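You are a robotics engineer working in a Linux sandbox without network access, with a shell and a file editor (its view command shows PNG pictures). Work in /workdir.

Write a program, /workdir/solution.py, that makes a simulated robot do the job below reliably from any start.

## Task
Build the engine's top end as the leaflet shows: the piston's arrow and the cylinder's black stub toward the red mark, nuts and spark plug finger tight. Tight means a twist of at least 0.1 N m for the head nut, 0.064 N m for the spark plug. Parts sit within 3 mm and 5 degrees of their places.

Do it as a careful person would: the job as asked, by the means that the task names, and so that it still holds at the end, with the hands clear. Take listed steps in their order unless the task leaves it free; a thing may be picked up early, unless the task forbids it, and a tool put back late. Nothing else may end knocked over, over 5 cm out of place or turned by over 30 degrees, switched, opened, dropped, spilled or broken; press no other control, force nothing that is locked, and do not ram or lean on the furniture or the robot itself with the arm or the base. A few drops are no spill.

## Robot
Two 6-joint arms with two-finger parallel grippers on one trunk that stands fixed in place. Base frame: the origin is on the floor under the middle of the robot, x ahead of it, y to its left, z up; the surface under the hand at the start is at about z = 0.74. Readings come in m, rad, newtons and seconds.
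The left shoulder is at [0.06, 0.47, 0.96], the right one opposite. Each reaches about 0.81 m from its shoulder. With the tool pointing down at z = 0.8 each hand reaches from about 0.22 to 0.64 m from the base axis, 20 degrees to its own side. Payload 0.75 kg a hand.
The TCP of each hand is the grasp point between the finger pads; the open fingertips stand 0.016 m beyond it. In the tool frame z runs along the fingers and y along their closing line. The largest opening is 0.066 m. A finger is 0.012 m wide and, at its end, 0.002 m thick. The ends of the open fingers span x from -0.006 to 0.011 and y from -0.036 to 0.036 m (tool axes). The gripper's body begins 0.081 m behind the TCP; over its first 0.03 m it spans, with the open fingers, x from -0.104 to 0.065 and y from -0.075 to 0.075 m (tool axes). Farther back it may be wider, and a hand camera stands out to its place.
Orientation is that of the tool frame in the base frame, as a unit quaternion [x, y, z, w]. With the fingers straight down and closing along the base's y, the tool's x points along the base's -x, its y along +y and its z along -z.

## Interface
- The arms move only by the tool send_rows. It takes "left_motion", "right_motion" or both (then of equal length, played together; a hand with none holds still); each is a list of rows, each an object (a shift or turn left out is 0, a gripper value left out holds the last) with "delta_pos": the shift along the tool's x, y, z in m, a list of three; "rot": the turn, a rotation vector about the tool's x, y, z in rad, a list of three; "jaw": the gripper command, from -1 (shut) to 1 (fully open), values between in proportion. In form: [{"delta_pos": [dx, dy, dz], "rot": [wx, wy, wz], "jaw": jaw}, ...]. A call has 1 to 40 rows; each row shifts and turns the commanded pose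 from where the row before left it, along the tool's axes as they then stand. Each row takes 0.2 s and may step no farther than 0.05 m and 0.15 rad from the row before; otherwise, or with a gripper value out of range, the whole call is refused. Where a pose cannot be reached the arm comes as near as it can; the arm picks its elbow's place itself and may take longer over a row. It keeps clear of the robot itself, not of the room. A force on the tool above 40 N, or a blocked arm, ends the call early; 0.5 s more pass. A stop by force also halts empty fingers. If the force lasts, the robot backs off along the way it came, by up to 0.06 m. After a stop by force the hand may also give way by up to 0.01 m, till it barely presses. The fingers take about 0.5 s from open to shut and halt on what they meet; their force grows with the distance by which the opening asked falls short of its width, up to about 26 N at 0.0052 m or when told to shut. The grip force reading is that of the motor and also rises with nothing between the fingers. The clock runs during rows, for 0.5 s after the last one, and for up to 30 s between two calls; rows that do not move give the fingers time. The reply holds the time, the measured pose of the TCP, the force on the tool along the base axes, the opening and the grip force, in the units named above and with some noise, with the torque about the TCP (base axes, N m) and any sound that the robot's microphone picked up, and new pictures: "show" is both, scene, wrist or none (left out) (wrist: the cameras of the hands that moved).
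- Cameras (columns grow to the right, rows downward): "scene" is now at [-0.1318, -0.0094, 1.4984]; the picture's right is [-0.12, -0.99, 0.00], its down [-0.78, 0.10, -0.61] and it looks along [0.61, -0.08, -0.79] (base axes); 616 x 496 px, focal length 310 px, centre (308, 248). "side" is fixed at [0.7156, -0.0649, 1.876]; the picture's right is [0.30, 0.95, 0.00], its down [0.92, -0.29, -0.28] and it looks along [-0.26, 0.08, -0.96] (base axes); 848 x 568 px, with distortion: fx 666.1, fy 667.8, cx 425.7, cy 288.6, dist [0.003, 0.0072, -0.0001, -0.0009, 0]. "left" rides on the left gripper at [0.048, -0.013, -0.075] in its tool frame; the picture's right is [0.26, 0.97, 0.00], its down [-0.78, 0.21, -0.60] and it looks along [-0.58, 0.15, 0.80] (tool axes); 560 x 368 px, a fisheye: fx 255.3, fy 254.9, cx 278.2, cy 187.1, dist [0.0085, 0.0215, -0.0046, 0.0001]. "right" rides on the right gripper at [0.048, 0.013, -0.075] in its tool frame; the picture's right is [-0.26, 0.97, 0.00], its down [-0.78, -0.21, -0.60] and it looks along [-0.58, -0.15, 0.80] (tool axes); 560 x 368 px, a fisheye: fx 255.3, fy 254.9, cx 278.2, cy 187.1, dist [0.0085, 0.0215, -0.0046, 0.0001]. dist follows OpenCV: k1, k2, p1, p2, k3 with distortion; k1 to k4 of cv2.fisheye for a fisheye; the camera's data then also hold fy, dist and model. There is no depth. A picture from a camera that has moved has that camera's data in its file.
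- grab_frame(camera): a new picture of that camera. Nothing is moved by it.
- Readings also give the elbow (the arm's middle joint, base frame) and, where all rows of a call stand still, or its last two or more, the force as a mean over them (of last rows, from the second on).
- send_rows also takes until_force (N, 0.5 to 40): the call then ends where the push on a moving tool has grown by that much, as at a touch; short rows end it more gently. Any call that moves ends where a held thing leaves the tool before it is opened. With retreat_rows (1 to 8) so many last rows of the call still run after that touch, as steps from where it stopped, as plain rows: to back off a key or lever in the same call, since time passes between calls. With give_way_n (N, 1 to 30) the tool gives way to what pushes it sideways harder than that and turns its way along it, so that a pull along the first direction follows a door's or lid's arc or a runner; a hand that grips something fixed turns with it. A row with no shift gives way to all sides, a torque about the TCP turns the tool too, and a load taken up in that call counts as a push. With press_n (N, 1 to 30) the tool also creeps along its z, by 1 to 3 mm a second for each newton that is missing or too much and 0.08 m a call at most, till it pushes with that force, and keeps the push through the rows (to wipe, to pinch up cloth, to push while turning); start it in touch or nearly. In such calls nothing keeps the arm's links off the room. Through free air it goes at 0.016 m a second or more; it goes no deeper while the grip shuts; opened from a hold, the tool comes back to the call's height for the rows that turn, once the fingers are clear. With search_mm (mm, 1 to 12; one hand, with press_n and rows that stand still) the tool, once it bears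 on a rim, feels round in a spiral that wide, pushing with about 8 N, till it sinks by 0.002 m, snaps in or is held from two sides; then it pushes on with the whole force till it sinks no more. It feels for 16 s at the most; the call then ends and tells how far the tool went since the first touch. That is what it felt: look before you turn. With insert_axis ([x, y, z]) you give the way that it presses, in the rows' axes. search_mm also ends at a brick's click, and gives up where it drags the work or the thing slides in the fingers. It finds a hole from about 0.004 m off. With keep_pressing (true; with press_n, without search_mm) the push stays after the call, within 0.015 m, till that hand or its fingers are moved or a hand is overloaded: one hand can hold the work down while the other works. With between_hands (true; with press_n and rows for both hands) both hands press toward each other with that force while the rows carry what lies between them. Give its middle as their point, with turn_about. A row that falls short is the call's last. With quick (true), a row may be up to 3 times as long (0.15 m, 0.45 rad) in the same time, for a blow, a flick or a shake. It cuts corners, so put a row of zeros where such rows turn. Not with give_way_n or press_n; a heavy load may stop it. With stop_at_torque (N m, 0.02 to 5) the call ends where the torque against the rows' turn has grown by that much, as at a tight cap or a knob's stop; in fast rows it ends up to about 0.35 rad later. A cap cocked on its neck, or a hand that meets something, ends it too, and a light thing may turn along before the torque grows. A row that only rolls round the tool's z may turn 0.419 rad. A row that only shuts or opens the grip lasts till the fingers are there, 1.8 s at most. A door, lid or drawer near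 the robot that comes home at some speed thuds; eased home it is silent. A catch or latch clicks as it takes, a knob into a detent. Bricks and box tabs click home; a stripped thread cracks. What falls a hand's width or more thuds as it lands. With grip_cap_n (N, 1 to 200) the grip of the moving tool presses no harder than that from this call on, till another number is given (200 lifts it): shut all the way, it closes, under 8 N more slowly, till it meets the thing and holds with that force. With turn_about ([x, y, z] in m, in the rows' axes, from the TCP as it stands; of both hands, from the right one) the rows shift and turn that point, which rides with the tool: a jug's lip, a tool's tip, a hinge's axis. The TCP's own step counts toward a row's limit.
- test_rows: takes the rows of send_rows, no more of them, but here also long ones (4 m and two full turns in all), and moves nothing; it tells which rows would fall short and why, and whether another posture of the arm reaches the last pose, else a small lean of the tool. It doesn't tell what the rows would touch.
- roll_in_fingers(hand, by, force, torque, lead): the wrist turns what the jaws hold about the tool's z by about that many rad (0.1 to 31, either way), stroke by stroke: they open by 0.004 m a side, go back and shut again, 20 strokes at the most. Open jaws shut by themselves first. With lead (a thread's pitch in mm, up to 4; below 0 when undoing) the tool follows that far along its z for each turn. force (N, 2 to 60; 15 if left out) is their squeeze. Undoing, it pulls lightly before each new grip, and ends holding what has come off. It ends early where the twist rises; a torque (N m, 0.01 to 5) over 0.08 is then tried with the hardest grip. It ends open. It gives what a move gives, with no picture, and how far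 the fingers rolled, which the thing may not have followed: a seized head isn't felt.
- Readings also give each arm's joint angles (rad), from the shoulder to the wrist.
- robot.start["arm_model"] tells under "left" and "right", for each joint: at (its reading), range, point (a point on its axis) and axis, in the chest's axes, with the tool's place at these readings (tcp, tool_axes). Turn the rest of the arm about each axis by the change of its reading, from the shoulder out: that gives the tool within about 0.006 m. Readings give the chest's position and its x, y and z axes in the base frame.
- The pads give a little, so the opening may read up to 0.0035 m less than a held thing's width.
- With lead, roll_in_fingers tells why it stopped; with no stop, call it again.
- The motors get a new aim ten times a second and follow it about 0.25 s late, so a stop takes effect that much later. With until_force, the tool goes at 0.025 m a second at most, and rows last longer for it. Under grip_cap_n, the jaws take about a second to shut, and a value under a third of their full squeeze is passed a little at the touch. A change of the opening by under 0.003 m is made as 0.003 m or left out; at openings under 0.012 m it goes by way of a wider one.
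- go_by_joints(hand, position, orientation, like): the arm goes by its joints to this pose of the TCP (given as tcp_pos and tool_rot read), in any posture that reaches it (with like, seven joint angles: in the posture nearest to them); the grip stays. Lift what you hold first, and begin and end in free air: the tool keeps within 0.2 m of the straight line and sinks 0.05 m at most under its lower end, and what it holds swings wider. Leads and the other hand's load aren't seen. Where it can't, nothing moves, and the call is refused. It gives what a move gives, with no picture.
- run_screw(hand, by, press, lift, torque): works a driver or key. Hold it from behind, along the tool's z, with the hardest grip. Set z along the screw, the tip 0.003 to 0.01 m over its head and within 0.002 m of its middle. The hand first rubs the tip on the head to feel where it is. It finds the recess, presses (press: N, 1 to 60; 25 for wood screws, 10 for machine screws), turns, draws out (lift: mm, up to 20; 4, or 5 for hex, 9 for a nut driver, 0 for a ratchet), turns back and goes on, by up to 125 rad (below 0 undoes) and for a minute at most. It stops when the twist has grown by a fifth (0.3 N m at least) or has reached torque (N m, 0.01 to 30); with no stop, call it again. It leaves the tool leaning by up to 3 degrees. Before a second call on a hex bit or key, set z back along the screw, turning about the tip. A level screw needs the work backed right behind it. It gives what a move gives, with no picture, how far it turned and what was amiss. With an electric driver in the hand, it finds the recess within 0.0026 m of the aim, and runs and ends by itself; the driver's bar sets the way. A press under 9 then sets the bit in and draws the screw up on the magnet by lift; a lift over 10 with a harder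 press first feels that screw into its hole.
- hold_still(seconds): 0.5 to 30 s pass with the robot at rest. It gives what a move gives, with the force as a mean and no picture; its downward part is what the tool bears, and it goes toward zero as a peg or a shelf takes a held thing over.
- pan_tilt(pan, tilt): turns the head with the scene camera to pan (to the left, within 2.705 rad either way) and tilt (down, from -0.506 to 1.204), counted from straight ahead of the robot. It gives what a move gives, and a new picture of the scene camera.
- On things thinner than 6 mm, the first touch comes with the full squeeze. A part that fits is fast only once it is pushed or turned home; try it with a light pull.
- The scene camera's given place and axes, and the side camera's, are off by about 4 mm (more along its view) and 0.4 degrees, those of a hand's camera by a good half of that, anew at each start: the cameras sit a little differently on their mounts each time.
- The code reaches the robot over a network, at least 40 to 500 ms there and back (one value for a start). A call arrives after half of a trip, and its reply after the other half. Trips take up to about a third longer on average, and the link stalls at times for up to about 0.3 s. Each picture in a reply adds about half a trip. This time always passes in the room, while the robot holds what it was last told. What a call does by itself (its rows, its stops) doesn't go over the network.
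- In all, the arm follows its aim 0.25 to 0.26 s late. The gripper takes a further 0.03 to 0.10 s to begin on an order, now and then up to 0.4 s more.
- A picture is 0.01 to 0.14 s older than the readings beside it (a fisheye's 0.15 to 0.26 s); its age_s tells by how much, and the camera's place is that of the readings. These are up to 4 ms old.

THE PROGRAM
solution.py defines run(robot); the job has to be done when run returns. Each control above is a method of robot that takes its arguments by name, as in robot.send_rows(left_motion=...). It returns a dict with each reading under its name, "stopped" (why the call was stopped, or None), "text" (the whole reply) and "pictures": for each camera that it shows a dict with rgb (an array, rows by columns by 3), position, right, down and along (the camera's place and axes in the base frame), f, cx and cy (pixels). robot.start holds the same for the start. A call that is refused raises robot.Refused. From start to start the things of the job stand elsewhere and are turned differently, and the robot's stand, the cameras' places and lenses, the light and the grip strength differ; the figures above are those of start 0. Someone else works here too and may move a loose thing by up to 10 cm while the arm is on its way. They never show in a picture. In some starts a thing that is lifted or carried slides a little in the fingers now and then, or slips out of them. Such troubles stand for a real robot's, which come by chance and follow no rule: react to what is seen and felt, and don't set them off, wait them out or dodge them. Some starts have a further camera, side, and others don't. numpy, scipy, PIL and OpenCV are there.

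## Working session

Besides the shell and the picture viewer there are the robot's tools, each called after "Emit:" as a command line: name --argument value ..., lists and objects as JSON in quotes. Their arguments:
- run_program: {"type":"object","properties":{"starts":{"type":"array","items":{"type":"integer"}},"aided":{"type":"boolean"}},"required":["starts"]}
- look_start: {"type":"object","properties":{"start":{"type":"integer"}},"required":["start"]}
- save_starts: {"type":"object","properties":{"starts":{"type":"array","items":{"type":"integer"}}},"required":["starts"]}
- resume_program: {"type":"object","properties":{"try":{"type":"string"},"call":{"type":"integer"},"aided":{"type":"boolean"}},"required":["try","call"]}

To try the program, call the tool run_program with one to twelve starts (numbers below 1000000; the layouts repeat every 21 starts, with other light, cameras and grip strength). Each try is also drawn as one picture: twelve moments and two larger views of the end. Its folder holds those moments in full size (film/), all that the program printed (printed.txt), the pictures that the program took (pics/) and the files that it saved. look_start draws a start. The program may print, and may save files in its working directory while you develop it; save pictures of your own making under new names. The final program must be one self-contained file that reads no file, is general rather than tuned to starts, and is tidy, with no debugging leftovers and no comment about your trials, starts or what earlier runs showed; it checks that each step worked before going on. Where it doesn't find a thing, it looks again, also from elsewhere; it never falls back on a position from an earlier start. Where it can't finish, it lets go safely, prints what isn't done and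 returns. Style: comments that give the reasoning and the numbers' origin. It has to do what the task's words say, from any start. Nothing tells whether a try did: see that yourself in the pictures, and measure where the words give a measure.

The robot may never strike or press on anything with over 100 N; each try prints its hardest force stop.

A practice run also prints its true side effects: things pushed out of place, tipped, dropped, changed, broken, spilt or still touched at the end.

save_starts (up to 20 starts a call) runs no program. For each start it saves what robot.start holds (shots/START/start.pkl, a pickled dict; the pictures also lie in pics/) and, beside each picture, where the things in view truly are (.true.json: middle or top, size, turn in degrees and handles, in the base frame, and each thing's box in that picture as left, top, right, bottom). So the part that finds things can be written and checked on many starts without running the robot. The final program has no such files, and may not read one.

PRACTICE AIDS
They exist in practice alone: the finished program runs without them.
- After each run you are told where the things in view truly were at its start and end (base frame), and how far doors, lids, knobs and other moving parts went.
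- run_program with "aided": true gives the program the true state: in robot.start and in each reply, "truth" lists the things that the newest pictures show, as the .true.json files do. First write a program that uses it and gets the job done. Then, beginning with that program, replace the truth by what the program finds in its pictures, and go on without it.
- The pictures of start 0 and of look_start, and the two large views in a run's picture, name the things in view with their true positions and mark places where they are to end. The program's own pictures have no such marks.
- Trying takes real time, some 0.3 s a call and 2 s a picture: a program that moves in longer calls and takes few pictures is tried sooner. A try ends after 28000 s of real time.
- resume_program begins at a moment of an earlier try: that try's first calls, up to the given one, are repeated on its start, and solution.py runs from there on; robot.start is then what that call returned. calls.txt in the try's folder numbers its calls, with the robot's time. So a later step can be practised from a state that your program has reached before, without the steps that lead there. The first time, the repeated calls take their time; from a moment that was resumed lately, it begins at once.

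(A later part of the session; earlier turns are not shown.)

```bash
cd /workdir && cat src/k_find.py
```

```text
# ----------------------------------------------------------------------------------------------
# Finding things: the fixtures with the head's camera, the parts with those of the hands.
# ----------------------------------------------------------------------------------------------

HEAD_DOUBT = doubt(np.array([4, 4, 8]), 0.45)       # of the head's camera, as the interface tells
HEAD_POSES = [(0.0, 0.95), (-0.25, 1.0), (0.2, 0.85)]       # pan and tilt for further looks
WALL = Shape().prism(box(2000, 100, at=(0, -50)), 0, 1500, edges='').done()
SURE = 2                # the highest trust


def flat_doubt(mm, deg):
    """Of a thing that stands flat on the table."""
    return doubt(np.array([mm, mm, 0.3]), np.array([0.1, 0.1, deg]))


def all_round(marks, offset):
    """Poses on the table that have their point `offset` (mm) under one of the marks."""
    return [T for x, y, _ in marks for T in pose((x, y, TABLE), spun(6)) @ pose(-np.r_[offset, 0] * MM)]


def apart(part, T, turns):
    """By how far, and by what angle, a part is from a pose, or from the nearest of its turns."""
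    poses = T @ turns
    T = poses[np.einsum('nij,ij->n', poses[:, :3, :3], part.T[:3, :3]).argmax()]
    return norm(carry(T, part.shape.middle) - part.middle), norm(change_between(T, part.T)[3:])


class Finder(Rig):
    def __init__(self, robot):
        super().__init__(robot)
        self.head_camera = Frame(self.belief, np.eye(4), HEAD_DOUBT)
        self.bounds = None      # the least and the most x and y at which parts may lie

    def park(self, arm):
        if norm(arm.true_q - self.home(arm)) > 0.1:
            self.travel(arm, self.home(arm))

    def open_hand(self, arm):
        """Wide open, the fingers hide least from the hand's camera."""
        if arm.opening < FULL_OPENING - 0.006:
            if self.gaps(arm, arm.true_q[None], FULL_OPENING)[0] < 0.008:
                self.park(arm)
            self.jaw(arm, FULL_OPENING)

    # -- The fixtures ----------------------------------------------------------------------------

    def survey(self):
        """Finds what stands on the table from the head; what is missing is looked for anew."""
        for arm in self.arms:
            self.park(arm)
        for turned in [None] + HEAD_POSES:
            reply = (self.robot.grab_frame(camera='scene') if turned is None
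                     else self.robot.pan_tilt(pan=turned[0], tilt=turned[1]))
            self.read_overview(View(reply['pictures']['scene']))
            if all(thing.trust for thing in self.fixtures):
                return
        if not self.engine.trust:
            raise Trouble("the engine isn't to be seen")

    def read_overview(self, view):
        view.camera = self.head_camera
        view.camera.set(view.told, HEAD_DOUBT)
        if self.engine.trust:
            self.track(view, self.engine, 0.35)
        else:
            red, green, blue = np.moveaxis(view.soft, 2, 0)
            marks = [view.on_level(pixels.mean(0), TABLE + PLATE * MM)
                     for pixels in blobs((red > 1.9 * green) & (green < 1.45 * blue) & (red > 60), 6)]
            marks = [mark for mark in marks if 0.25 < mark[0] < 0.75 and abs(mark[1]) < 0.5]
            if not self.find_fixture(view, self.engine, all_round(marks, (71.5, 0)), 2):
                return
            self.find_table(view)
        if not self.leaflet.trust:
            guesses = [pose((x, y, TABLE), rz(a * DEG)) for x in self.engine.T[0, 3] + np.arange(0.12, 0.4, 0.03)
                       for y in np.arange(-0.3, 0.5, 0.05) for a in range(-30, 31, 5)]
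            self.find_fixture(view, self.leaflet, guesses, 8, 1)
        for board, gasket in zip(self.boards, (BASE_GASKET, HEAD_GASKET)):
            if not board.trust:
                self.arrange(view)
                marks = Tints(view, self.bounds, self.engine.T).peaks(gasket)
                self.find_fixture(view, board, all_round(marks, GASKET_REST), 3)

    def find_fixture(self, view, thing, guesses, reach, spread=0):
        """Takes the best of these poses on the table, if its edges fit."""
        self.arrange(view, [thing])
        found = view.scan(thing.shape, [inv(view.T) @ T for T in guesses], reach, spread)
        fits = [view.fit(thing.shape, T, flat_doubt(10, 5), width=1.7) for _, T in found[:8]]
        best = max(fits, key=lambda fit: fit.score * min(fit.count, 150), default=None)
        if best is not None and best.score > 0.4:
            T = view.T @ best.T
            thing.set(pose((*T[:2, 3], TABLE), rz(heading(T[:3, 0]))), flat_doubt(12, 3))
            thing.trust = SURE * self.track(view, thing, 0.35).good
        note('fixture', len(guesses), best and best.score, best and best.count, thing.T[:3, 3], heading(thing.T[:3, 0]) / DEG, thing.trust)  #D
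        return thing.trust

    def find_table(self, view):
        """The table's near edge and, with the wall beside it, its right edge.  Its rim is wooden
        too, and seems to lie up to 25 mm farther out.  No hand reaches beyond x = 0.78."""
        view.T = view.camera.T
        wood = view.on_level(max(blobs(hues(view)[2], 1), key=len), TABLE)
        near, right = np.percentile(wood[np.abs(wood[:, 1]) < 0.4, 0], 0.3), np.percentile(wood[:, 1], 0.1)
        self.bounds = np.array([(near + 0.025, right + 0.02), (0.78, 0.5)])
        self.room.append((WALL, pose((0.5, right, 0))))

    def calibrate(self, arm):
        """Looks at the engine from several sides, which shows the errors of the arm's joints."""
        target = carry(self.engine.T, np.array([(*stud, z) for stud in STUDS for z in (20, 100, 170)]) * MM)
        rays, good = [], 0
        for distance, slope in ((0.3, 50), (0.24, 35), (0.24, 65), (0.22, 45), (0.3, 55), (0.26, 40)):
            view = good < 4 and self.look_from(arm, target, distance, slope, rays)
            if view:
                rays.append(view.camera.T[:3, 2])
                good += self.track(view, self.engine).good
        self.park(arm)
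        if good < 2:
            raise Trouble("the %s hand's camera doesn't make out the engine" % arm.side)

    # -- The parts -------------------------------------------------------------------------------

    def adopt(self, view, part, fit):
        part.set(view.T @ fit.T, doubt_at(LYING_DOUBT, pose(-part.shape.middle)))
        self.accept(view, part, fit)
        part.trust = 1

    def glance(self, view, chief=None):
        """Checks the loose parts that are in plain sight, and looks for those that are missing.
        The part `chief` is told afresh where it is thought to lie; that fit is returned."""
        for thing in [self.engine] + self.boards:
            if thing.trust:
                thing.loosen(flat_doubt(1, 0.3) * (thing is not self.engine))
                self.track(view, thing)
        arm = view.camera.parent
        view.blank(view.covered([(arm.shape, inv(arm.camera.local))], 2))
        self.arrange(view, self.loose)
        tints, told = Tints(view, self.bounds, self.engine.T), None
        for part in self.loose:
            if part is not chief:
                if tints.in_sight(part.shape, inv(view.T) @ part.T):
                    part.trust = min(part.trust + (1 if self.track(view, part).good else -1), SURE)
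                if part.trust:
                    tints.take(part.shape, inv(view.T) @ part.T)
        if chief is not None:
            told = tints.recognise(chief.kind, chief.middle)
            if told.good:
                tints.take(chief.shape, told.T)
        for kind in dict.fromkeys(PARTS):
            missing = [part for part in self.parts if part.kind is kind and not part.trust]
            for place in tints.peaks(kind) if missing else ():
                if missing and norm(place - view.T[:3, 3]) < SIGHT:
                    fit = tints.recognise(kind, place)
                    if fit.good:
                        self.adopt(view, missing[0], fit)
                        note('  spotted', view.pic.get('name'), kind.name, '%.2f' % fit.score, truth_off(self, missing[0]))  #D
                        tints.take(missing.pop(0).shape, fit.T)
        return told

    def cover(self, arm, q, cells, blocking=()):
        """How well, from 0 to 1, the hand's camera sees each cell of the table from each posture."""
        cameras = tool_pose(arm.side, q) @ arm.camera.local
        local = carry(inv(cameras), cells)
        distance = np.linalg.norm(local, axis=2)
        quality = ramp(SIGHT - distance, 0, 0.12) * arm.lens.shows(arm.lens.pixel(local))
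        # At slopes under 40 degrees things hide each other.
        quality *= cameras[:, None, 2, 3] - TABLE > np.sin(40 * DEG) * distance
        for shape, T in blocking:
            for row, camera in zip(quality, cameras):
                row[shape.hides(carry(inv(T), camera[:3, 3]), carry(inv(T), cells), 0.004)] = 0
        return quality

    def outlooks(self, arm):
        """Postures with the hand 0.2 m over the table, clear of anything that may lie there."""
        places = [np.array([x, y, TABLE + 0.2]) for x in np.arange(0.22, 0.66, 0.07)
                  for y in np.arange(-0.54, 0.5, 0.08)]
        q = joints_for(arm.side, np.array([
            pose(p, rz(heading(p - SHOULDER[arm.side]) + a * DEG) @ ry(-pitch * DEG) @ DOWN)
            for p in places for a in (-50, 0, 50) for pitch in (-10, 15, 35)]))
        q = q[arm.strain(q) < 2.5]
        return q[clearance(arm.side, q, FULL_OPENING, self.obstacles(arm, other_arm=False)) > 0.025]

    def search(self, wanted, pictures):
        """Looks over the table until these parts are found, first round where they last were.
        Each picture is taken from where most of what is still unseen is in sight."""
        x, y = np.meshgrid(*(np.arange(a, b, 0.02) for a, b in self.bounds.T))
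        cells = np.c_[x.ravel(), y.ravel(), np.full(x.size, TABLE + 0.015)]
        # Parts are laid out round the engine, and moved or dropped by 0.1 m at most.
        unseen = np.exp(-(np.linalg.norm(cells - self.engine.T[:3, 3], axis=1) / 0.5) ** 2)
        for part in wanted:
            unseen += 10 * (np.linalg.norm((cells - part.middle)[:, :2], axis=1) < 0.13)
        postures = {arm: self.outlooks(arm) for arm in self.arms if arm.held is None}
        qualities = {arm: self.cover(arm, q, cells) for arm, q in postures.items()}
        last = None
        for _ in range(pictures):
            if all(part.trust for part in wanted):
                return
            tall, options = [(t.shape, t.T) for t in self.things if t.shape.high[2] > 0.03], []
            for arm, quality in qualities.items():
                few = np.argsort(-quality @ unseen)[:30]
                quality[few] = np.minimum(quality[few], self.cover(arm, postures[arm][few], cells, tall))
                options += [(quality[k] @ unseen * (1 if arm is last else 0.6), arm, k) for k in few]
            _, last, k = max(options, key=lambda option: option[0])
            self.park(self.other(last))
            self.open_hand(last)
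            self.travel(last, postures[last][k])
            self.glance(*self.shoot(last))
            unseen *= 1 - 0.8 * qualities[last][k]
            qualities[last][k] *= 0.3

    def look_from(self, arm, points, distance, slope, unlike):
        """A picture of these points, or None if the hand can't get a look at them."""
        cost, q = self.vantage(arm, points, distance, slope * DEG, unlike)
        if np.isfinite(cost):
            self.travel(arm, q)
            return self.shoot(arm)[0]

    def inspect(self, part):
        """Looks closely from different sides, until two looks agree on how a part lies."""
        kind, distance = part.kind, 0.115 + part.shape.radius * 1.2
        arm = min((a for a in self.arms if a.held is None), key=lambda a: 4 * norm(part.middle - SHOULDER[a.side])
                  + self.vantage(a, carry(part.T, kind.skin), distance, 55 * DEG)[0])
        self.park(self.other(arm))
        self.open_hand(arm)
        rays, good, turns = [], 0, HEAD.turns if kind is CYLINDER else kind.turns
        for slope in (55, 45, 65, 40, 55, 70):
            view = len(rays) < good + 3 and self.look_from(arm, carry(part.T, kind.skin), distance, slope, rays[-2:])
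            if not view:
                break
            rays.append(unit(part.middle - view.camera.T[:3, 3]))
            fit = self.glance(view, part)
            note('  inspect', view.pic.get('name'), kind.name, '%.2f' % fit.score, fit.good, fit.good and np.array(apart(part, view.T @ fit.T, turns)) / [MM, DEG])  #D
            if fit.good:
                shift, angle = apart(part, view.T @ fit.T, turns)
                if good and shift < 0.008 and angle < 35 * DEG and self.track(view, part).good:
                    part.trust = SURE
                    return self.refine(arm, part)
                self.adopt(view, part, fit)
                good += 1
        part.trust = 0

    def refine(self, arm, part):
        """Makes sure of what a part's edges hardly show."""
        up = part.T[2, :3]
        if part.kind is NUT and up[2] > np.cos(12 * DEG):
            # It stands on its flange, and so is more level than any picture can tell.
            self.belief.tell(part, np.eye(6)[3:5], [-up[1], up[0]], [0.002] * 2)
        if part.kind is CYLINDER:
            T, evidence = part.T, 0.0
            end = np.sign((SHOULDER[arm.side] - part.middle) @ T[:3, 0])
            for end, slope in ((end, 35), (-end, 35), (end, 50), (-end, 55)):
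                points = carry(T, np.array([(52 * end, y, 21) for y in (-20, 0, 20)]) * MM)
                view = abs(evidence) < 0.8 and self.look_from(arm, points, 0.16, slope, [T[:3, 1], -T[:3, 1]])
                if view:
                    self.track(view, part)
                    view.blank(view.covered(view.covers, 2, TABLE + 0.04))
                    evidence += stub_evidence(view, inv(view.camera.T) @ part.T)
                    note('stub', view.pic.get('name'), end, evidence, truth_off(self, part))  #D
            if evidence < 0:
                part.set(part.T @ pose(R=rz(np.pi)), doubt(0.7, 0.5))

    def locate(self, part):
        """Finds out just how a loose part lies now, wherever it has got to."""
        for _ in range(4):
            self.search([part], 18)
            if not part.trust:
                # It may have been taken for another part, so all are looked for anew.
                for other in self.loose:
                    other.trust = 0
                self.search([part] + [p for p in self.parts if not p.trust], 18)
            if not part.trust:
                break
            self.inspect(part)
            if part.trust:
                return
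        raise Trouble("the %s isn't to be found" % part.kind.name)
```

```bash
cd /workdir && cat src/m_handle.py
```

```text
# ----------------------------------------------------------------------------------------------
# Handling: choosing a grip, taking, putting down and handing over.  A grip is named by its number
# in the part's kind, and each way of doing something has a cost, infinite if it can't be done.
# ----------------------------------------------------------------------------------------------

APPROACH = pose(-np.outer([0, 0.012, 0.028, 0.05], Z))      # a grip, and the hand's way to it
# How well a part's place in the fingers is known, in the tool's axes at the fingertips.  The pads
# centre and align it; if it slides, it shifts along them and swings about their closing line.
GRIP_DOUBT = doubt(np.array([0.9, 0.4, 0.9]), np.array([1.0, 1.2, 1.0]))
SLIDE_DOUBT = doubt(np.array([4, 0.6, 4]), np.array([3, 12, 3]))
RELEASE = 0.005         # the fingers open by so much to let go
PAD_GIVE = 0.8 * MM     # by so much the opening reads less than the width of what is held
GASKETS = (BASE_GASKET, HEAD_GASKET)


def posture_costs(arm, poses, opening, obstacles, load=None, needed=1 * MM):
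    """The cost of each row of tool poses (many rows, a few poses each); infinite if one of them is
    out of reach or too near to something."""
    q = joints_for(arm.side, poses)
    costs = arm.strain(q).max(1)
    costs[np.abs(np.diff(q, axis=1)).max((1, 2), initial=0) > 0.9] = np.inf
    opening = np.broadcast_to(opening, len(poses))
    for k in range(poses.shape[1]):
        ok = np.flatnonzero(np.isfinite(costs))
        if len(ok):
            gap = clearance(arm.side, q[ok, k], opening[ok], obstacles, load, 0.008)
            costs[ok] += np.where(gap < needed, np.inf, (1 - gap / 0.008) ** 2)
    return costs


def resting(shape, spot, turns):
    """Poses of a shape that lies on the table with its middle over a spot."""
    poses = pose(spot, turns) @ pose(-shape.middle * [1, 1, 0])
    poses[:, :2, 3] += spot[:2] - carry(poses, shape.middle[None])[:, 0, :2]
    return shifted(poses, np.outer(TABLE - carry(poses, shape.corners)[..., 2].min(1), Z))


class Plan:
    """To take a part with an arm and a grip, and to put it down at `place`, if there is one."""

    def __init__(self, cost=np.inf, arm=None, grip=None, place=None):
        self.cost, self.arm, self.grip, self.place = cost, arm, grip, place

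    def __lt__(self, other):
        return self.cost < other.cost


class Handler(Finder):
    def pick_costs(self, arm, part, T, grips=slice(None), obstacles=None, needed=1 * MM):
        """Of taking a part that lies at T with each of these grips."""
        if obstacles is None:
            obstacles = self.obstacles(arm, [part], other_arm=False)
        kind = part.kind
        tool = T @ kind.grips[grips]
        poses = np.concatenate([tool[:, None] @ APPROACH, shifted(tool, 0.025 * Z)[:, None]], 1)
        costs = posture_costs(arm, poses, kind.openings[grips], obstacles + [(part.shape, T)], needed=needed)
        ok = np.isfinite(costs)
        costs[ok] += 0.5 * posture_costs(arm, poses[ok, :1], kind.widths[grips][ok], obstacles, needed=needed)
        return costs + kind.costs[grips]

    def reach_for(self, arm, part, k):
        """Brings the open fingers round a part, looking at it anew on the way in, and shuts them."""
        kind, grip = part.kind, part.kind.grips[k]
        self.jaw(arm, kind.openings[k])
        self.travel(arm, joints_for(arm.side, part.T @ grip @ APPROACH[-1]))
        toward, arm.way_out = (part.T @ grip)[:3, 2], part.T @ grip @ APPROACH[-1]
        for back, within in ((0.04, 4 * MM), (0.016, 1 * MM)):
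            self.settle(arm, part.T @ grip @ pose(-back * Z), toward, within, tries=3)
            if not self.track(*self.shoot(arm), part, 0.36).good and part.parent is None:
                part.trust = 1
                raise Trouble("the %s isn't where it was" % kind.name)
        if norm(change_between(part.T @ grip @ pose(-back * Z), arm.T)[:2]) > 2 * MM:
            self.settle(arm, part.T @ grip @ pose(-back * Z), toward, 1 * MM, tries=3)
        self.settle(arm, part.T @ grip, toward, 0.9 * MM, tries=3)
        off = mmdeg(change_between(part.T @ grip, arm.T))  #D
        self.jaw(arm, 0, kind.squeeze)
        self.send({arm: [{}] * 2})
        note('grip', kind.name, arm.side, grip_name(grip), 'width', arm.opening, 'off', off, mmdeg(change_between(part.T @ grip, arm.T)), truth_off(self, part))  #D
        if not -0.0045 < arm.opening - kind.widths[k] < 0.003:
            self.jaw(arm, kind.openings[k])
            raise Trouble('the fingers missed the %s' % kind.name)
        pad = pose(TIP)
        off = change_between(grip @ pad, inv(part.T) @ arm.T @ pad) * [1, 0, 1, 0, 1, 0]
        arm.held, arm.grasp, arm.width = part, pad @ inv(nudged(grip @ pad, off)), kind.widths[k]
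        self.take_as_held(arm, GRIP_DOUBT)

    def take_as_held(self, arm, cov):
        arm.held.set(arm.grasp, doubt_at(cov, pose(-TIP) @ arm.grasp), arm)

    def take(self, arm, part, k):
        """Lifts a part straight up, and off the studs if it is on them."""
        self.park(self.other(arm))
        rise = max(0.02, (STUD_TOP + 8) * MM - part.local[2, 3]) if part.parent is self.engine else 0.02
        self.reach_for(arm, part, k)
        lifted = shifted(arm.T, rise * Z)
        arm.way_out = shifted(lifted, 0.012 * Z) @ pose(-0.025 * Z)
        self.slide(arm, lifted, pace=2 * GENTLE)
        self.back_off(arm)

    def back_off(self, arm):
        goal, arm.way_out = arm.way_out, None
        if goal is not None:
            self.slide(arm, goal, pace=2.5 * GENTLE)

    def let_go(self, arm, T, cov, parent=None):
        """Opens the fingers on a part that now has the pose T, and backs away from it."""
        part, arm.held = arm.held, None
        self.relax(arm)
        self.jaw(arm, arm.width + RELEASE, part.kind.squeeze)
        part.set(T, cov, parent)
        arm.way_out = arm.T @ APPROACH[-1]
        self.back_off(arm)

    def check_hold(self, arm, views):
        """Finds the held part in the fingers anew: as it was gripped, unless it has clearly slid."""
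        part, flats = arm.held, arm.held.kind.widths.min()
        if part.kind in (NUT, PLUG) and flats < arm.width and arm.opening + PAD_GIVE < (arm.width + flats) / 2:
            # Held over its corners, the hexagon has rolled onto its flats.
            arm.grasp, arm.width = arm.grasp @ pose(R=rz(30 * DEG)), flats
        scores = []
        for cov in (GRIP_DOUBT, SLIDE_DOUBT):
            self.take_as_held(arm, cov)
            fits = [self.measure(view, part) for view in views]
            scores.append(np.average([fit.score for fit in fits], weights=[min(fit.count, 60) + 1 for fit in fits]))
        slid = scores[1] > max(scores[0] + 0.12, 0.45)
        self.take_as_held(arm, SLIDE_DOUBT if slid else GRIP_DOUBT)
        for view in views:
            self.track(view, part, 0.33)
        note('  hold', np.array(scores), 'SLID' * int(slid), mmdeg(change_between(arm.grasp, part.local)))  #D
        if slid:
            arm.grasp = part.local

    def hand_over(self, part, goal_costs):
        """From the left hand to the right, in the air before the engine; each holds one end."""
        left, right, kind = self.left, self.right, part.kind
        self.check_hold(left, self.shoot(left))
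        places = np.array([pose((x, y, z), rz(a * DEG)) for x in (0.3, 0.36) for y in (-0.04, 0.04)
                           for z in (0.91, 0.98) for a in (-115, -90, -65, 65, 90, 115)])
        tools = places @ inv(part.local)
        room = self.obstacles(left, other_arm=False)
        costs = posture_costs(left, tools[:, None], left.opening, room, carry(part.local, kind.skin), 0.007)
        costs += 60 * (FAR - clearance('left', joints_for('left', tools), left.opening, room))
        wanted, plan = cheapest(goal_costs, 200), Plan()
        for k in cheapest(costs, 8):
            obstacles = room + left.body(joints_for('left', tools[k]))
            total = costs[k] + goal_costs[wanted] + self.pick_costs(right, part, places[k], wanted, obstacles)
            plan = min(plan, Plan(total.min(), right, wanted[total.argmin()], tools[k]))
        note('hand over', plan.cost)  #D
        if np.isinf(plan.cost):
            self.put_away(left)
            raise Trouble('no way to hand over the %s' % kind.name)
        self.park(right)
        self.travel(left, joints_for('left', plan.place))
        self.check_hold(left, self.shoot(left))
        self.reach_for(right, part, plan.grip)
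        left.held, left.way_out, right.way_out = None, left.T @ pose(-0.06 * Z), None
        self.jaw(left, FULL_OPENING)
        self.back_off(left)

    def free_spots(self, part, arms, shunned=None):
        """Places on the bare table to put a part down on, the best first."""
        radius = np.hypot(*(part.shape.corners - part.shape.middle)[:, :2].T).max()
        radius = part.shape.radius if part.kind is PLUG else radius
        spots = np.array([(x, y, TABLE) for x in np.arange(self.bounds[0, 0] + 0.02 + radius, 0.62, 0.02)
                          for y in np.arange(-0.5, 0.3, 0.02)])
        gaps = np.min([shape.distance(carry(inv(T), spots + 0.004 * Z), 0.12)
                       for shape, T in self.obstacles(self.right, [part], other_arm=False)], axis=0) - radius
        if shunned is not None:
            gaps = np.minimum(gaps, np.linalg.norm(spots - shunned.middle, axis=1) - 0.13)
        reach = [np.linalg.norm(spots[:, :2] - SHOULDER[a.side][:2], axis=1) for a in arms]
        costs = sum((np.abs(r - 0.42) / 0.15) ** 2 for r in reach) - np.minimum(gaps, 0.05) / 0.025
        chosen = []
        for k in np.argsort(costs):
            if gaps[k] > 0.003 and len(chosen) < 8 and all(norm(spots[k] - s) > 0.035 for s in chosen):
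                chosen.append(spots[k])
        return chosen

    def relay(self, arm, part, costs, taker, goal_costs, shunned=None):
        """The best plan to move a part so that the hand `taker` can then take it as the goal asks."""
        plan, few, wanted = Plan(), cheapest(costs, 100), cheapest(goal_costs, 100)
        # The plug can't stand, and a nut on its head is righted by way of its side.
        lies = part.T[:3, :3] if part.kind is PLUG else np.eye(3)
        if part.kind is NUT and part.T[2, 2] < -0.7:
            lies = rx(np.pi / 2)
        for rank, spot in enumerate(self.free_spots(part, (arm, taker), shunned) if len(few) else ()):
            if plan.cost < 2.5 + 0.6 * rank:
                break
            for T in resting(part.shape, spot, spun(15) @ lies):
                after = (self.pick_costs(taker, part, T, wanted) + goal_costs[wanted]).min() + 0.2 * rank
                if after + costs.min() < plan.cost:
                    total = after + costs[few] + self.pick_costs(arm, part, T, few)
                    plan = min(plan, Plan(total.min(), arm, few[total.argmin()], T))
        return plan

    def put(self, arm, T):
        """Sets the held part down."""
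        part = arm.held
        self.travel(arm, joints_for(arm.side, shifted(T, 0.035 * Z) @ inv(part.local)))
        self.check_hold(arm, self.shoot(arm))
        self.settle(arm, shifted(T, 0.016 * Z) @ inv(part.local), -Z, 2 * MM, tries=3)
        self.slide(arm, shifted(T, -0.003 * Z) @ inv(part.local))
        note('put at', mmdeg(change_between(T, part.T)))  #D
        self.let_go(arm, T, doubt(np.array([3, 3, 1]), np.array([1, 1, 4])))

    def put_away(self, arm, anywhere=False):
        """Puts the held part down wherever it can be taken again; a gasket goes back on its
        blocks, for it can't be pinched off the table.  It stays in the hand if there is no place."""
        part = arm.held
        if part.kind in GASKETS and not anywhere:
            board = self.boards[GASKETS.index(part.kind)]
            places = board.T @ pose(np.r_[GASKET_REST, BOARD + 12] * MM) @ part.kind.turns
        else:
            turns = np.vstack(part.kind.rests[:, None, :3, :3] @ part.kind.turns[:6, :3, :3])
            turns = np.vstack([turns, spun(6)]) if part.kind is not PLUG else turns
            places = np.vstack([resting(part.shape, spot, turns) for spot in self.free_spots(part, [arm])[:4]])
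        tools = (places @ inv(part.local))[:, None]
        costs = posture_costs(arm, np.concatenate([tools @ APPROACH, shifted(tools, 0.035 * Z)], 1), arm.width + RELEASE,
                              self.obstacles(arm, other_arm=False), needed=-2 * MM) + 3 * (1 - places[:, 2, 2])
        if np.isfinite(costs.min()):
            self.park(self.other(arm))
            self.put(arm, places[costs.argmin()])

    def plan(self, part, taker, goal_costs, enough, needed=1 * MM):
        """How to get a part toward the hand `taker`: at once, or by way of the table or the other hand."""
        kind, helper = part.kind, self.other(taker)
        costs = {arm: self.pick_costs(arm, part, part.T, needed=needed) for arm in self.arms}
        direct = costs[taker] + goal_costs
        plan = Plan(direct.min(), taker, direct.argmin())
        if kind in GASKETS:
            if plan.cost > 12:
                # To be handed over, it is held by one end, with the hand leaning 43 degrees out.
                at, lean = kind.grips[:, 0, :] @ np.r_[TIP, 1], -kind.grips[:, 0, 2]
                ends = costs[helper] + np.where((at * lean > 0) & (np.abs(at) > 0.6 * np.abs(at).max()),
                                                8 * (np.abs(lean) - 0.68) ** 2, 100)
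                plan = min(plan, Plan(ends.min(), helper, ends.argmin()))
        elif plan.cost > enough:
            moved = min(self.relay(arm, part, costs[arm], taker, goal_costs) for arm in self.arms)
            plan = moved if moved.cost + 1 < plan.cost else plan
        note('plan', kind.name, 'direct', direct.min(), goal_costs.min(), [round(float(c.min()), 1) for c in costs.values()], '->', plan.cost, plan.arm and plan.arm.side, plan.place is not None and (plan.place[:3, 3], round(heading(plan.place[:3, 0]) / DEG)), truth_off(self, part))  #D
        return plan

    def make_room(self, part, taker, goal_costs):
        """Moves a loose neighbour that is in the way of every grip; tells whether there was one."""
        for other in sorted(self.loose, key=lambda other: norm(other.middle - part.middle)):
            if other is not part and other.kind not in GASKETS and norm(other.middle - part.middle) < 0.16:
                other.trust = 0
                helps = np.isfinite(self.plan(part, taker, goal_costs, 10).cost)
                other.trust = 1
                if helps:
                    self.locate(other)
                    plan = min(self.relay(arm, other, self.pick_costs(arm, other, other.T), self.right,
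                                          other.kind.costs, part) for arm in self.arms)
                    if np.isfinite(plan.cost):
                        self.take(plan.arm, other, plan.grip)
                        self.put(plan.arm, plan.place)
                        return True
        return False

    def fetch(self, part, taker, goal_costs):
        """Gets a part into the hand `taker` with a grip that suits the goal."""
        if np.isinf(goal_costs).all():
            raise Trouble('no grip brings the %s to its place' % part.kind.name)
        for arm in self.arms:
            if arm.held is part and part.kind in GASKETS and arm is self.left:
                return self.hand_over(part, goal_costs)
            if arm.held is not None:
                self.put_away(arm)
            if arm.held is not None:
                raise Trouble('no place to put the %s down' % arm.held.kind.name)
        enough = goal_costs.min() + 3
        for _ in range(5):
            if part.parent is None:
                self.locate(part)
            plan = self.plan(part, taker, goal_costs, enough)
            if np.isinf(plan.cost):
                if self.make_room(part, taker, goal_costs):
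                    continue
                plan = self.plan(part, taker, goal_costs, enough, -2 * MM)      # a finger may brush by
            if np.isinf(plan.cost):
                raise Trouble('no grip on the %s' % part.kind.name)
            self.take(plan.arm, part, plan.grip)
            if plan.place is None:
                return plan.arm is taker or self.hand_over(part, goal_costs)
            self.put(plan.arm, plan.place)
            enough = plan.cost + 3
        raise Trouble('the %s never lies right' % part.kind.name)
```

```bash
cd /workdir && cat src/p_job.py
```

```text
# ----------------------------------------------------------------------------------------------
# Assembling.  Seats and targets are poses of a part in the engine's frame.
# ----------------------------------------------------------------------------------------------

PISTON_RADIUS = 17.7 * MM
# Where a part catches on a rim, it is tried so far to each side (mm) of where it seems to belong.
SEARCH = [(0, 0), (0, 0), (0, 0.9), (0, -0.9), (0.9, 0), (-0.9, 0)]
SEATED_DOUBT = doubt(np.array([1, 1, 3]), np.array([4, 4, 2]))


class Assembler(Handler):
    def goal_costs(self, arm, part, seats, way_in):
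        """For each seat and grip: the cost of bringing a part there along the vector `way_in`, and
        of letting go of it.  Of a part that is held, only that grip counts."""
        held = arm.held is part
        tools = self.engine.T @ seats[:, None] @ (inv(part.local)[None] if held else part.kind.grips)
        tools, back = tools.reshape(-1, 1, 4, 4), -self.engine.T[:3, :3] @ way_in
        widths = np.tile([arm.width] if held else part.kind.widths, len(seats))
        obstacles = self.obstacles(arm, [part], other_arm=False)
        # The gaps come out too small beside edges, so a grip that is already made gets some grace.
        needed = -2.5 * MM if held else 0.5 * MM
        costs = posture_costs(arm, shifted(tools, np.outer([1, 0.6, 0.3, 0], back)), widths, obstacles, needed=needed)
        costs += 0.5 * posture_costs(arm, tools @ APPROACH, widths + RELEASE, obstacles, needed=needed - 2 * MM)
        return costs.reshape(len(seats), -1)

    def bring(self, arm, part, seats, way_in, sights, then=()):
        """Fetches a part and holds it before the best of its seats, which it returns.  The other
        hand's camera is set to watch the points `sights` of the engine."""
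        if arm.held is not part:
            self.fetch(part, arm, self.goal_costs(arm, part, seats, way_in).min(0) + part.kind.costs)
        self.check_hold(arm, self.shoot(arm))
        costs = self.goal_costs(arm, part, seats, way_in)[:, 0]
        note('bring', part.kind.name, costs.min())  #D
        if np.isinf(costs.min()):
            self.put_away(arm)
            raise Trouble("the %s can't reach its place as it is held" % part.kind.name)
        seat = seats[costs.argmin()]
        goal = joints_for(arm.side, self.holding_at(arm, shifted(seat, -way_in)))
        if self.gaps(arm, goal[None])[0] < 0.015:
            self.park(self.other(arm))
        self.travel(arm, goal)
        tool = self.holding_at(arm, seat)
        way = [shifted(tool, -share * self.engine.T[:3, :3] @ way_in) for share in (0.6, 0)]
        self.watch(arm, sights, way + [tool @ APPROACH[-1]] + [self.holding_at(arm, seat @ T) for T in then])
        self.check_hold(arm, self.look_at_work(arm))
        arm.way_out = self.holding_at(arm, shifted(seat, -way_in))
        return seat

    def watch(self, arm, sights, poses):
        """Sets the other hand to look at these points of the engine, out of the way of the poses
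        that the working hand is to go through."""
        helper = self.other(arm)
        busy = [body for q in joints_for(arm.side, np.array(poses)) for body in arm.body(q)]
        self.open_hand(helper)
        cost, q = self.vantage(helper, carry(self.engine.T, sights), 0.15, 25 * DEG, avoid=busy)
        if np.isinf(cost):
            return self.park(helper)        # the working hand's own camera will do
        self.travel(helper, q)

    def look_at_work(self, arm):
        views = self.shoot(arm, self.other(arm))
        for view in views:
            self.track(view, self.engine, 0.38)
        self.track(views[1], arm, 0.55)
        return views

    def examine(self, arm, part):
        """Measures a part on the engine, from other places if need be; tells whether it is seen."""
        if any([self.track(view, part).good for view in self.look_at_work(arm)]):
            return True
        self.park(self.other(arm))
        self.open_hand(arm)
        rays = []
        for slope in (35, 55):
            view = self.look_from(arm, carry(part.T, part.kind.skin), 0.115 + part.shape.radius, slope, rays)
            if view:
                rays.append(view.camera.T[:3, 2])
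                self.track(view, self.engine, 0.38)
                if self.track(view, part).good:
                    return True
        return False

    def confirm(self, arm, part, seat, shift, angle):
        """Makes sure that a part that was let go is within this shift and angle of its seat."""
        if not self.examine(arm, part):
            part.set(part.T, LYING_DOUBT)
            part.trust = 0
            raise Trouble("the %s isn't to be seen on the engine" % part.kind.name)
        off = apart(part, self.engine.T @ seat, part.kind.turns)
        note('placed', mmdeg(change_between(seat, part.local)), truth_off(self, part))  #D
        if off[0] > shift or off[1] > angle:
            raise Trouble('the %s is %.1f mm and %.0f degrees off its seat'
                          % (part.kind.name, off[0] / MM, off[1] / DEG))

    def holding_at(self, arm, target):
        """The tool's pose that puts the held part at a target."""
        return self.engine.T @ target @ inv(arm.held.local)

    def short_of(self, part, target):
        """The shift that would still take a part to a target."""
        return target[:3, 3] - (inv(self.engine.T) @ part.T)[:3, 3]

    def align(self, arm, target, toward, point=np.zeros(3)):
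        """Holds the part at a target in free air, once the pictures agree that it is there."""
        part = arm.held
        for _ in range(4):
            self.settle(arm, self.holding_at(arm, target), self.engine.T[:3, :3] @ toward,
                        point=carry(part.local, point), tries=4)
            self.check_hold(arm, self.look_at_work(arm))
            miss = carry(target, point) - carry(inv(self.engine.T) @ part.T, point)
            note('align', mmdeg(change_between(self.engine.T @ target, part.T)), truth_off(self, part))  #D
            if norm(miss - 0.6 * toward * (miss @ toward)) < 0.8 * MM:
                return

    def enter(self, arm, entry, toward, depth, point=np.zeros(3)):
        """Takes the held part past the pose `entry`, where it meets its guides, and `depth` in."""
        part, side = arm.held, np.cross(Y if toward[2] else Z, toward)
        for a, b in SEARCH:
            target = shifted(entry, (a * side + b * np.cross(toward, side)) * MM)
            self.align(arm, shifted(target, -0.004 * toward), toward, point)
            self.slide(arm, self.holding_at(arm, shifted(target, depth * toward)))
            short = self.short_of(part, shifted(target, depth * toward)) @ toward
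            if short < 0.45 * depth:
                # The readings alone can't tell entering from sliding in the fingers.
                self.check_hold(arm, self.look_at_work(arm))
                short = self.short_of(part, shifted(target, depth * toward)) @ toward
            note('enter', part.kind.name, (a, b), 'short', short / MM, mmdeg(change_between(self.engine.T @ entry, part.T)), truth_off(self, part))  #D
            if short < 0.45 * depth:
                return
            self.slide(arm, shifted(arm.T, self.engine.T[:3, :3] @ toward * -0.008))
        raise Trouble("the %s doesn't go in" % part.kind.name)

    def advance(self, arm, target, toward):
        """Takes the held part on along its guides; if it sticks it is pressed harder, and then
        tried a little to each side."""
        part, ahead, side = arm.held, self.engine.T[:3, :3] @ toward, np.cross(Y if toward[2] else Z, toward)
        for force, (a, b) in zip((0, 0, 3, 6, 4, 4, 4, 4), SEARCH[:2] + SEARCH):
            aside = (a * side + b * np.cross(toward, side)) * MM
            while True:
                before = self.short_of(part, target) @ toward
                step = min(before, 0.02)
                self.slide(arm, self.holding_at(arm, shifted(target, aside + (step - before) * toward)), force * ahead)
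                short = self.short_of(part, target) @ toward
                note('advance F', force, a, b, mmdeg(change_between(self.engine.T @ target, part.T)))  #D
                if short < 1.2 * MM or before - short < 0.4 * step:
                    break
            if short < 1.2 * MM or force:
                self.check_hold(arm, self.look_at_work(arm))
                if self.short_of(part, target) @ toward < 2.3 * MM:
                    return
            if force > 3:
                self.slide(arm, shifted(arm.T, -0.004 * ahead))
        raise Trouble('the %s sticks on its way in' % part.kind.name)

    def stack(self, part, seat_mm, entry_mm, drop_mm):
        """Puts a part on from above: it meets its guides at the height `entry_mm`, and is let go
        `drop_mm` over its seat."""
        arm, rise = self.right, (STUD_TOP + 12 - seat_mm - drop_mm) * MM
        sights = np.array([(*stud, z) for stud in STUDS for z in (entry_mm - 10, entry_mm)]) * MM
        low = self.bring(arm, part, pose((seat_mm + drop_mm) * MM * Z) @ part.kind.turns, -rise * Z, sights)
        seat = shifted(low, -drop_mm * MM * Z)
        self.settle(arm, arm.way_out, -Z, 2 * MM, tries=3)
        self.enter(arm, shifted(seat, (entry_mm - seat_mm) * MM * Z), -Z, 0.008)
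        self.advance(arm, low, -Z)
        note('sunk', mmdeg(change_between(self.engine.T @ seat, part.T)), truth_off(self, part))  #D
        self.let_go(arm, seat, SEATED_DOUBT, self.engine)
        # A gasket may hang on the studs; the next part takes it down.
        self.confirm(arm, part, seat, *((0.012, 15 * DEG) if part.kind in GASKETS else (2.8 * MM, 4.5 * DEG)))

    def fit_pin(self, pin, piston):
        """From the robot's side: as far as the fingers can follow it, then on with their tips."""
        arm = self.left
        toward = Y * np.sign(self.engine.T[0, 1])
        home = pose(EYE * MM * Z, rz(np.pi / 2))
        if pin.parent is not self.engine:
            sights = np.array([(x, -20 * toward[1], EYE + z) for x in (-5, 5) for z in (-5, 5)]) * MM
            low = self.bring(arm, pin, shifted(home, -0.0175 * toward) @ PIN.turns, 0.032 * toward, sights)
            for view in self.look_at_work(arm):
                self.track(view, piston)
            hole = carry(piston.local, PIN_HOLE * MM * Z - PISTON_RADIUS * toward)
            note('hole', hole / MM, mmdeg(change_between(pose((0, 0, (EYE - PIN_HOLE) * MM)), piston.local)))  #D
            self.enter(arm, pose(hole - 0.016 * toward, low[:3, :3]), toward, 0.007, 0.016 * toward @ low[:3, :3])
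            self.advance(arm, low, toward)
            note('pin in', mmdeg(change_between(self.engine.T @ low, pin.T)), truth_off(self, pin), truth_off(self, piston))  #D
            self.let_go(arm, low, doubt(1.5, 2), self.engine)
            self.confirm(arm, pin, low, 0.008, 12 * DEG)
        self.push_pin(arm, pin, toward)
        pin.set(home, doubt(1, 1), self.engine)
        piston.loosen(doubt(0.7, 1))
        self.examine(arm, piston)
        note('pushed', truth_off(self, pin), truth_off(self, piston))  #D

    def push_pin(self, arm, pin, toward):
        """Pushes with a corner of the shut fingers, which follows the pin into the piston's hole."""
        ahead = self.engine.T[:3, :3] @ toward
        end = pin.T[:3, 3] - 0.016 * ahead
        last = carry(self.engine.T, EYE * MM * Z - 0.016 * toward)
        R = np.array([swing(X, ahead) @ rx(roll * DEG) @ ry(-pitch * DEG) @ rz(flip) @ DOWN
                      for roll in range(-90, 91, 15) for pitch in (40, 50, 60) for flip in (0, np.pi)])
        corners = np.insert(FINGER[:2], 1, 0, axis=1) * MM
        corner = corners[np.argmax(corners @ (ahead @ R).T, axis=0)]
        tools = pose(-np.einsum('nij,nj->ni', R, corner), R)
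        poses = np.stack([shifted(tools, p) for p in (end - 0.025 * ahead, end, last - 0.005 * ahead)], 1)
        costs = posture_costs(arm, poses, 0.0, self.obstacles(arm, [pin]))
        k = np.argmin(costs + 0.5 * np.linalg.norm(joints_for(arm.side, poses[:, 0]) - arm.true_q, axis=1))
        if np.isinf(costs[k]):
            self.park(self.other(arm))
            raise Trouble("the fingers can't get at the pin")
        self.jaw(arm, 0)
        self.travel(arm, joints_for(arm.side, poses[k, 0]))
        arm.way_out = poses[k, 0]
        for back in (0.015, 0.005):
            self.settle(arm, shifted(tools[k], end - back * ahead), ahead, point=corner[k])
            for view in self.look_at_work(arm):
                self.track(view, pin)
            end = pin.T[:3, 3] - 0.016 * ahead
        for force in (0, 3, 6, 10):
            self.slide(arm, shifted(tools[k], last), force * ahead)
            short = (last - carry(arm.T, corner[k])) @ ahead
            note('push', force, (last - carry(arm.T, corner[k])) / MM)  #D
            if short < 0.8 * MM:
                break
        self.back_off(arm)
        # The pin is 3.4 mm shorter than the piston is wide, and has to end within it.
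        if short > 1.5 * MM:
            pin.set(shifted(pose(EYE * MM * Z, rz(np.pi / 2)), -short * toward), doubt(2, 1), self.engine)
            raise Trouble("the pin doesn't go home")


# ----------------------------------------------------------------------------------------------
# Threads.  So far from its shoulder the hand can't stand upright, so it leans and swings round
# the thread's axis, stroke by stroke.
# ----------------------------------------------------------------------------------------------

HEADINGS = -np.arange(0, 360, 10) * DEG     # clockwise, as the threads run
PITCH = 1.25 * MM
SWING_ROOM = 0.009      # the fingers stand so much wider than the flats while they swing back
# When the part is tight, its corners force the fingers apart; against their full squeeze that
# takes about 0.3 N m, well over what is asked and no more than fingers can do.
CAM = 0.7 * MM


def arc(first, last, step=7.5 * DEG):
    return np.linspace(first, last, max(round(abs(first - last) / step), 1) + 1)[1:]


class Screwer(Assembler):
    def stroke_costs(self, arm, part, places, grips, widths):
        """For strokes of a sixth and of a third of a turn, each first heading and each grip: the
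        cost of turning a part at these places."""
        tools = np.stack([self.engine.T @ T @ pose(R=rz(HEADINGS))[:, None] @ grips for T in places], 2)
        costs = posture_costs(arm, tools.reshape(-1, len(places), 4, 4), np.tile(widths + SWING_ROOM, len(HEADINGS)),
                              self.obstacles(arm, [part], other_arm=False), needed=-1 * MM)
        costs = costs.reshape(len(HEADINGS), -1)
        q = joints_for(arm.side, tools[:, :, 0])
        costs[np.abs(np.roll(q, -1, 0) - q).max(2) > 0.6] = np.inf
        return np.array([np.max([np.roll(costs, -k, 0) for k in range(steps + 1)], axis=0) + extra
                         for steps, extra in ((6, 1.5), (12, 0.0))])

    def swing_rows(self, arm, tools, pace):
        return arm.rows_along(joints_for(arm.side, np.array(tools)), pace)

    def start_thread(self, arm, part, top):
        """Sets a part on its thread and gives it a first turn; a light pull shows if it has taken."""
        kind = part.kind
        if arm.held is not part:
            self.fetch(part, arm, self.stroke_costs(arm, part, [top], kind.grips, kind.widths).min((0, 1)) + kind.costs)
        self.check_hold(arm, self.shoot(arm))
        costs = self.stroke_costs(arm, part, [top], inv(part.local)[None], np.array([arm.width]))
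        if np.isinf(costs.min()):
            self.put_away(arm)
            raise Trouble("the %s can't be turned as it is held" % kind.name)
        long, k, _ = np.unravel_index(costs.argmin(), costs.shape)
        note('first stroke', costs.min(), long, HEADINGS[k] / DEG)  #D
        entry, turns = top @ pose(R=rz(HEADINGS[k])), pose(R=rz(arc(0, -60 * DEG * (1 + long))))
        sights = top[:3, 3] + np.outer([-0.003, 0.003, 0.012], Z) + 0.012 * Y
        self.bring(arm, part, entry[None], -0.025 * Z, sights, turns[3::4])
        for a, b in SEARCH:
            target = shifted(entry, np.array([a, b, 0]) * MM)
            self.align(arm, shifted(target, 0.004 * Z), -Z)
            low = shifted(target, -0.005 * Z)
            self.slide(arm, self.holding_at(arm, low))
            note('set on', mmdeg(change_between(self.engine.T @ entry, part.T)))  #D
            self.send({arm: self.swing_rows(arm, self.holding_at(arm, low @ turns), 0.6) + [{}]})
            note('turned', mmdeg(change_between(self.engine.T @ entry, part.T)), arm.opening)  #D
            self.slide(arm, self.holding_at(arm, shifted(entry, 0.005 * Z) @ turns[-1]))
            self.check_hold(arm, self.look_at_work(arm))
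            note('pulled', mmdeg(change_between(self.engine.T @ entry, part.T)), truth_off(self, part), arm.opening)  #D
            seen = inv(self.engine.T) @ part.T
            if seen[2, 3] < top[2, 3] + 1 * MM and norm((seen - top)[:2, 3]) < 2.5 * MM:
                return self.let_go(arm, pose(np.r_[top[:2, 3], seen[2, 3]], rz(heading(seen[:3, 0]))),
                                   doubt(np.array([0.4, 0.4, 1]), np.array([0.5, 0.5, 3])), self.engine)
            self.slide(arm, shifted(arm.T, 0.004 * Z))
            self.send({arm: self.swing_rows(arm, self.holding_at(arm, shifted(entry, 0.009 * Z) @ turns[::-1]), 0.6)})
        self.back_off(arm)
        self.put_away(arm)
        raise Trouble("the %s's thread doesn't take" % kind.name)

    def run_down(self, arm, part, seat, height):
        """Turns a part down its thread by its flats, at this height on it, until it is tight;
        returns the twist that the wrist felt."""
        kind, width = part.kind, part.kind.widths.min()
        options = np.array([g[0] for g in grips([(0, 0, height)], [0], PITCHES, 2, 0)])
        costs = self.stroke_costs(arm, part, [pose(part.local[:3, 3]), seat], options, np.full(len(options), width))
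        if np.isinf(costs.min()):
            raise Trouble('no room to turn the %s' % kind.name)
        long, k, g = np.unravel_index(costs.argmin(), costs.shape)
        note('strokes', costs.min(), long, HEADINGS[k] / DEG, grip_name(options[g]))  #D
        first, last = HEADINGS[k], HEADINGS[k] - (1 + long) * 60 * DEG

        def tool(angle, down=0.0):
            return self.engine.T @ pose(np.r_[seat[:2, 3], part.local[2, 3] - down], rz(angle)) @ options[g]

        def flats_at():
            return first + 12 * DEG - (first + 12 * DEG - heading(part.local[:3, 0])) % (60 * DEG)

        start, poses = flats_at(), np.array([tool(a) for a in np.linspace(first, last, 5)])
        self.jaw(arm, width + SWING_ROOM)
        if self.gaps(arm, joints_for(arm.side, poses @ APPROACH[-1])).min() < 0.015:
            self.park(self.other(arm))
        self.travel(arm, joints_for(arm.side, tool(start) @ APPROACH[-1]))
        self.watch(arm, part.local[:3, 3] + np.outer([0, 0.006, 0.012], Z) + 0.012 * Y, poses)
        arm.way_out = arm.T
        self.settle(arm, tool(start) @ APPROACH[1], tool(start)[:3, 2], 1 * MM)
        for view in self.look_at_work(arm):
            self.track(view, part)
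        self.settle(arm, tool(start), tool(start)[:3, 2], 1 * MM, tries=3)
        free, cammed = [], 0
        for stroke in range(60):
            # Near the seat the opening is read every 15 degrees, before a corner can get through.
            left = part.local[2, 3] - seat[2, 3]
            rows, at, twists, least, forced = [{'jaw': -1.0}], start, [], np.inf, False
            log = []  #D
            for stop in arc(start, last, 15 * DEG) if left < 1.8 * MM or cammed else [last]:
                rows += self.swing_rows(arm, [tool(a, 0.5 * MM) for a in arc(at, stop)], 1.0)
                ended = self.send({arm: rows}, grip_cap_n=200)
                rows, at, least = [], stop, min(least, arm.opening)
                twists.append(arm.torque @ arm.T[:3, 2] / arm.T[2, 2])
                log.append('%.1f/%.2f' % (arm.opening / MM, twists[-1]))  #D
                astray = norm(change_between(tool(at), arm.T)[:2]) > 4 * MM
                forced = not ended or astray or arm.opening > min(least, width - PAD_GIVE + 0.3 * MM) + CAM
                if forced:
                    break
            note('stroke', stroke, ' '.join(log), 'end', mmdeg(change_between(tool(at), arm.T)), 'left %.1f' % (left / MM), 'FORCED' * int(forced), truth_off(self, part)[:34])  #D
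            twist = max(twists) - np.median(free or [0])
            free += twists * (not forced)
            down = 0 if forced else (start - at) / (2 * np.pi) * PITCH
            part.local = pose(np.r_[seat[:2, 3], max(part.local[2, 3] - down, seat[2, 3] - 0.5 * MM)], rz(at))
            part.loosen(doubt(np.array([0.02, 0.02, 0.2 + forced]), np.array([0.1, 0.1, 2 + 10 * forced])))
            ajar = [{'jaw': jaw_value(width + SWING_ROOM)}]
            if forced:
                self.relax(arm)
                self.send({arm: ajar})
                arm.way_out = tool(at) @ APPROACH[-1]
                self.back_off(arm)
                for view in self.look_at_work(arm):
                    self.track(view, part)
                cammed += 1
                note('forced', twist, cammed, mmdeg(change_between(seat, part.local)), truth_off(self, part))  #D
                if part.local[2, 3] < seat[2, 3] + 2 * MM and (twist > 0.17 or cammed > 2):
                    return twist
                if cammed > 4:
                    raise Trouble('the %s binds on its thread' % kind.name)
                start = flats_at()
                self.travel(arm, joints_for(arm.side, tool(start) @ APPROACH[-1]))
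                arm.way_out = arm.T
                self.settle(arm, tool(start), tool(start)[:3, 2], 1 * MM, tries=3)
                continue
            start, back = first, [tool(a) for a in arc(last, first)]
            self.send({arm: ajar + self.swing_rows(arm, back[:-1], 1.0) + self.swing_rows(arm, back[-1:], 0.4) + [{}]})
            arm.lead += 0.5 * (arm.meant - arm.true_q)
            if stroke % 4 == 0:
                for view in self.look_at_work(arm):
                    self.track(view, part)
            if norm(change_between(tool(first), arm.T)[:3]) > 2 * MM:
                self.slide(arm, tool(first))
        raise Trouble('the %s never gets tight' % kind.name)

    def screw(self, part, at, top_mm, seat_mm, height_mm):
        if part.parent is not self.engine:
            self.start_thread(self.right, part, pose(np.r_[at, top_mm] * MM))
        twist = self.run_down(self.right, part, pose(np.r_[at, seat_mm] * MM), height_mm)
        print('%s tightened with about %.2f N m' % (part.kind.name, twist))


# ----------------------------------------------------------------------------------------------
# The job, in the leaflet's order.
# ----------------------------------------------------------------------------------------------

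ATTEMPTS = 6
HEAD_SEAT = DECK + 2 * SHEET + 54


class Job(Screwer):
    def part(self, kind):
        return next(part for part in self.parts if part.kind is kind)

    def get_ready(self):
        self.survey()
        for arm in self.arms:
            self.calibrate(arm)
        self.search(self.parts, 16)

    def fit_nut(self, stud):
        """Goes on with the nut that is in hand or on this stud, or else takes the handiest."""
        def cost(nut):
            if nut.parent is self.engine:
                return -2 if norm(nut.local[:2, 3] / MM - stud) < 5 else np.inf
            if nut.parent is not None:
                return -1
            return abs(norm(nut.middle - SHOULDER['right']) - 0.45) + 0.2 * (nut.T[2, 2] < 0.8) + (not nut.trust)
        nut = min((part for part in self.parts if part.kind is NUT), key=cost)
        self.screw(nut, stud, STUD_TOP, HEAD_SEAT + HEAD_TOP, 13)

    def steps(self):
        """The gaskets and the piston drop their last few mm, for the fingers can't follow them to
        the deck; the others are pressed home.  The nuts are tightened crosswise."""
        part = self.part
        return [
            ('finding the parts', self.get_ready),
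            ('the base gasket', lambda: self.stack(part(BASE_GASKET), DECK, STUD_TOP, 8)),
            ('the piston', lambda: self.stack(part(PISTON), EYE - PIN_HOLE, EYE + 8.6, 4.5)),
            ('the wrist pin', lambda: self.fit_pin(part(PIN), part(PISTON))),
            ('the cylinder', lambda: self.stack(part(CYLINDER), DECK + SHEET, STUD_TOP, -1)),
            ('the head gasket', lambda: self.stack(part(HEAD_GASKET), HEAD_SEAT - SHEET, STUD_TOP, 8)),
            ('the head', lambda: self.stack(part(HEAD), HEAD_SEAT, STUD_TOP, -1)),
            *(('head nut %d' % (n + 1), lambda k=k: self.fit_nut(STUDS[k])) for n, k in enumerate((0, 3, 1, 2))),
            ('the spark plug', lambda: self.screw(part(PLUG), (0, 0), HEAD_SEAT + BOSS,
                                                  HEAD_SEAT + BOSS - PLUG_THREAD, 23))]

    def attempt(self, step, attempts=ATTEMPTS):
        """Tries a step until it works; each new try begins clear of the work."""
        for _ in range(attempts):
            try:
                for arm in self.arms:
                    self.back_off(arm)
                step()
                return True
            except (Trouble, self.robot.Refused) as trouble:
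                print('trouble:', trouble)
                note('TROUBLE', trouble)  #D
        return False

    def clear_off(self, arm):
        if arm.held is not None:
            self.put_away(arm)
        if arm.held is not None:
            self.put_away(arm, anywhere=True)
        self.park(arm)

    def run(self):
        steps = self.steps()
        while steps and self.attempt(steps[0][1]):
            print('done:', steps.pop(0)[0])
        for arm in self.arms:
            self.attempt(lambda: self.clear_off(arm), 3)
        if steps:
            print('not done:', ', '.join(name for name, _ in steps))


def run(robot):
    Job(robot).run()
```

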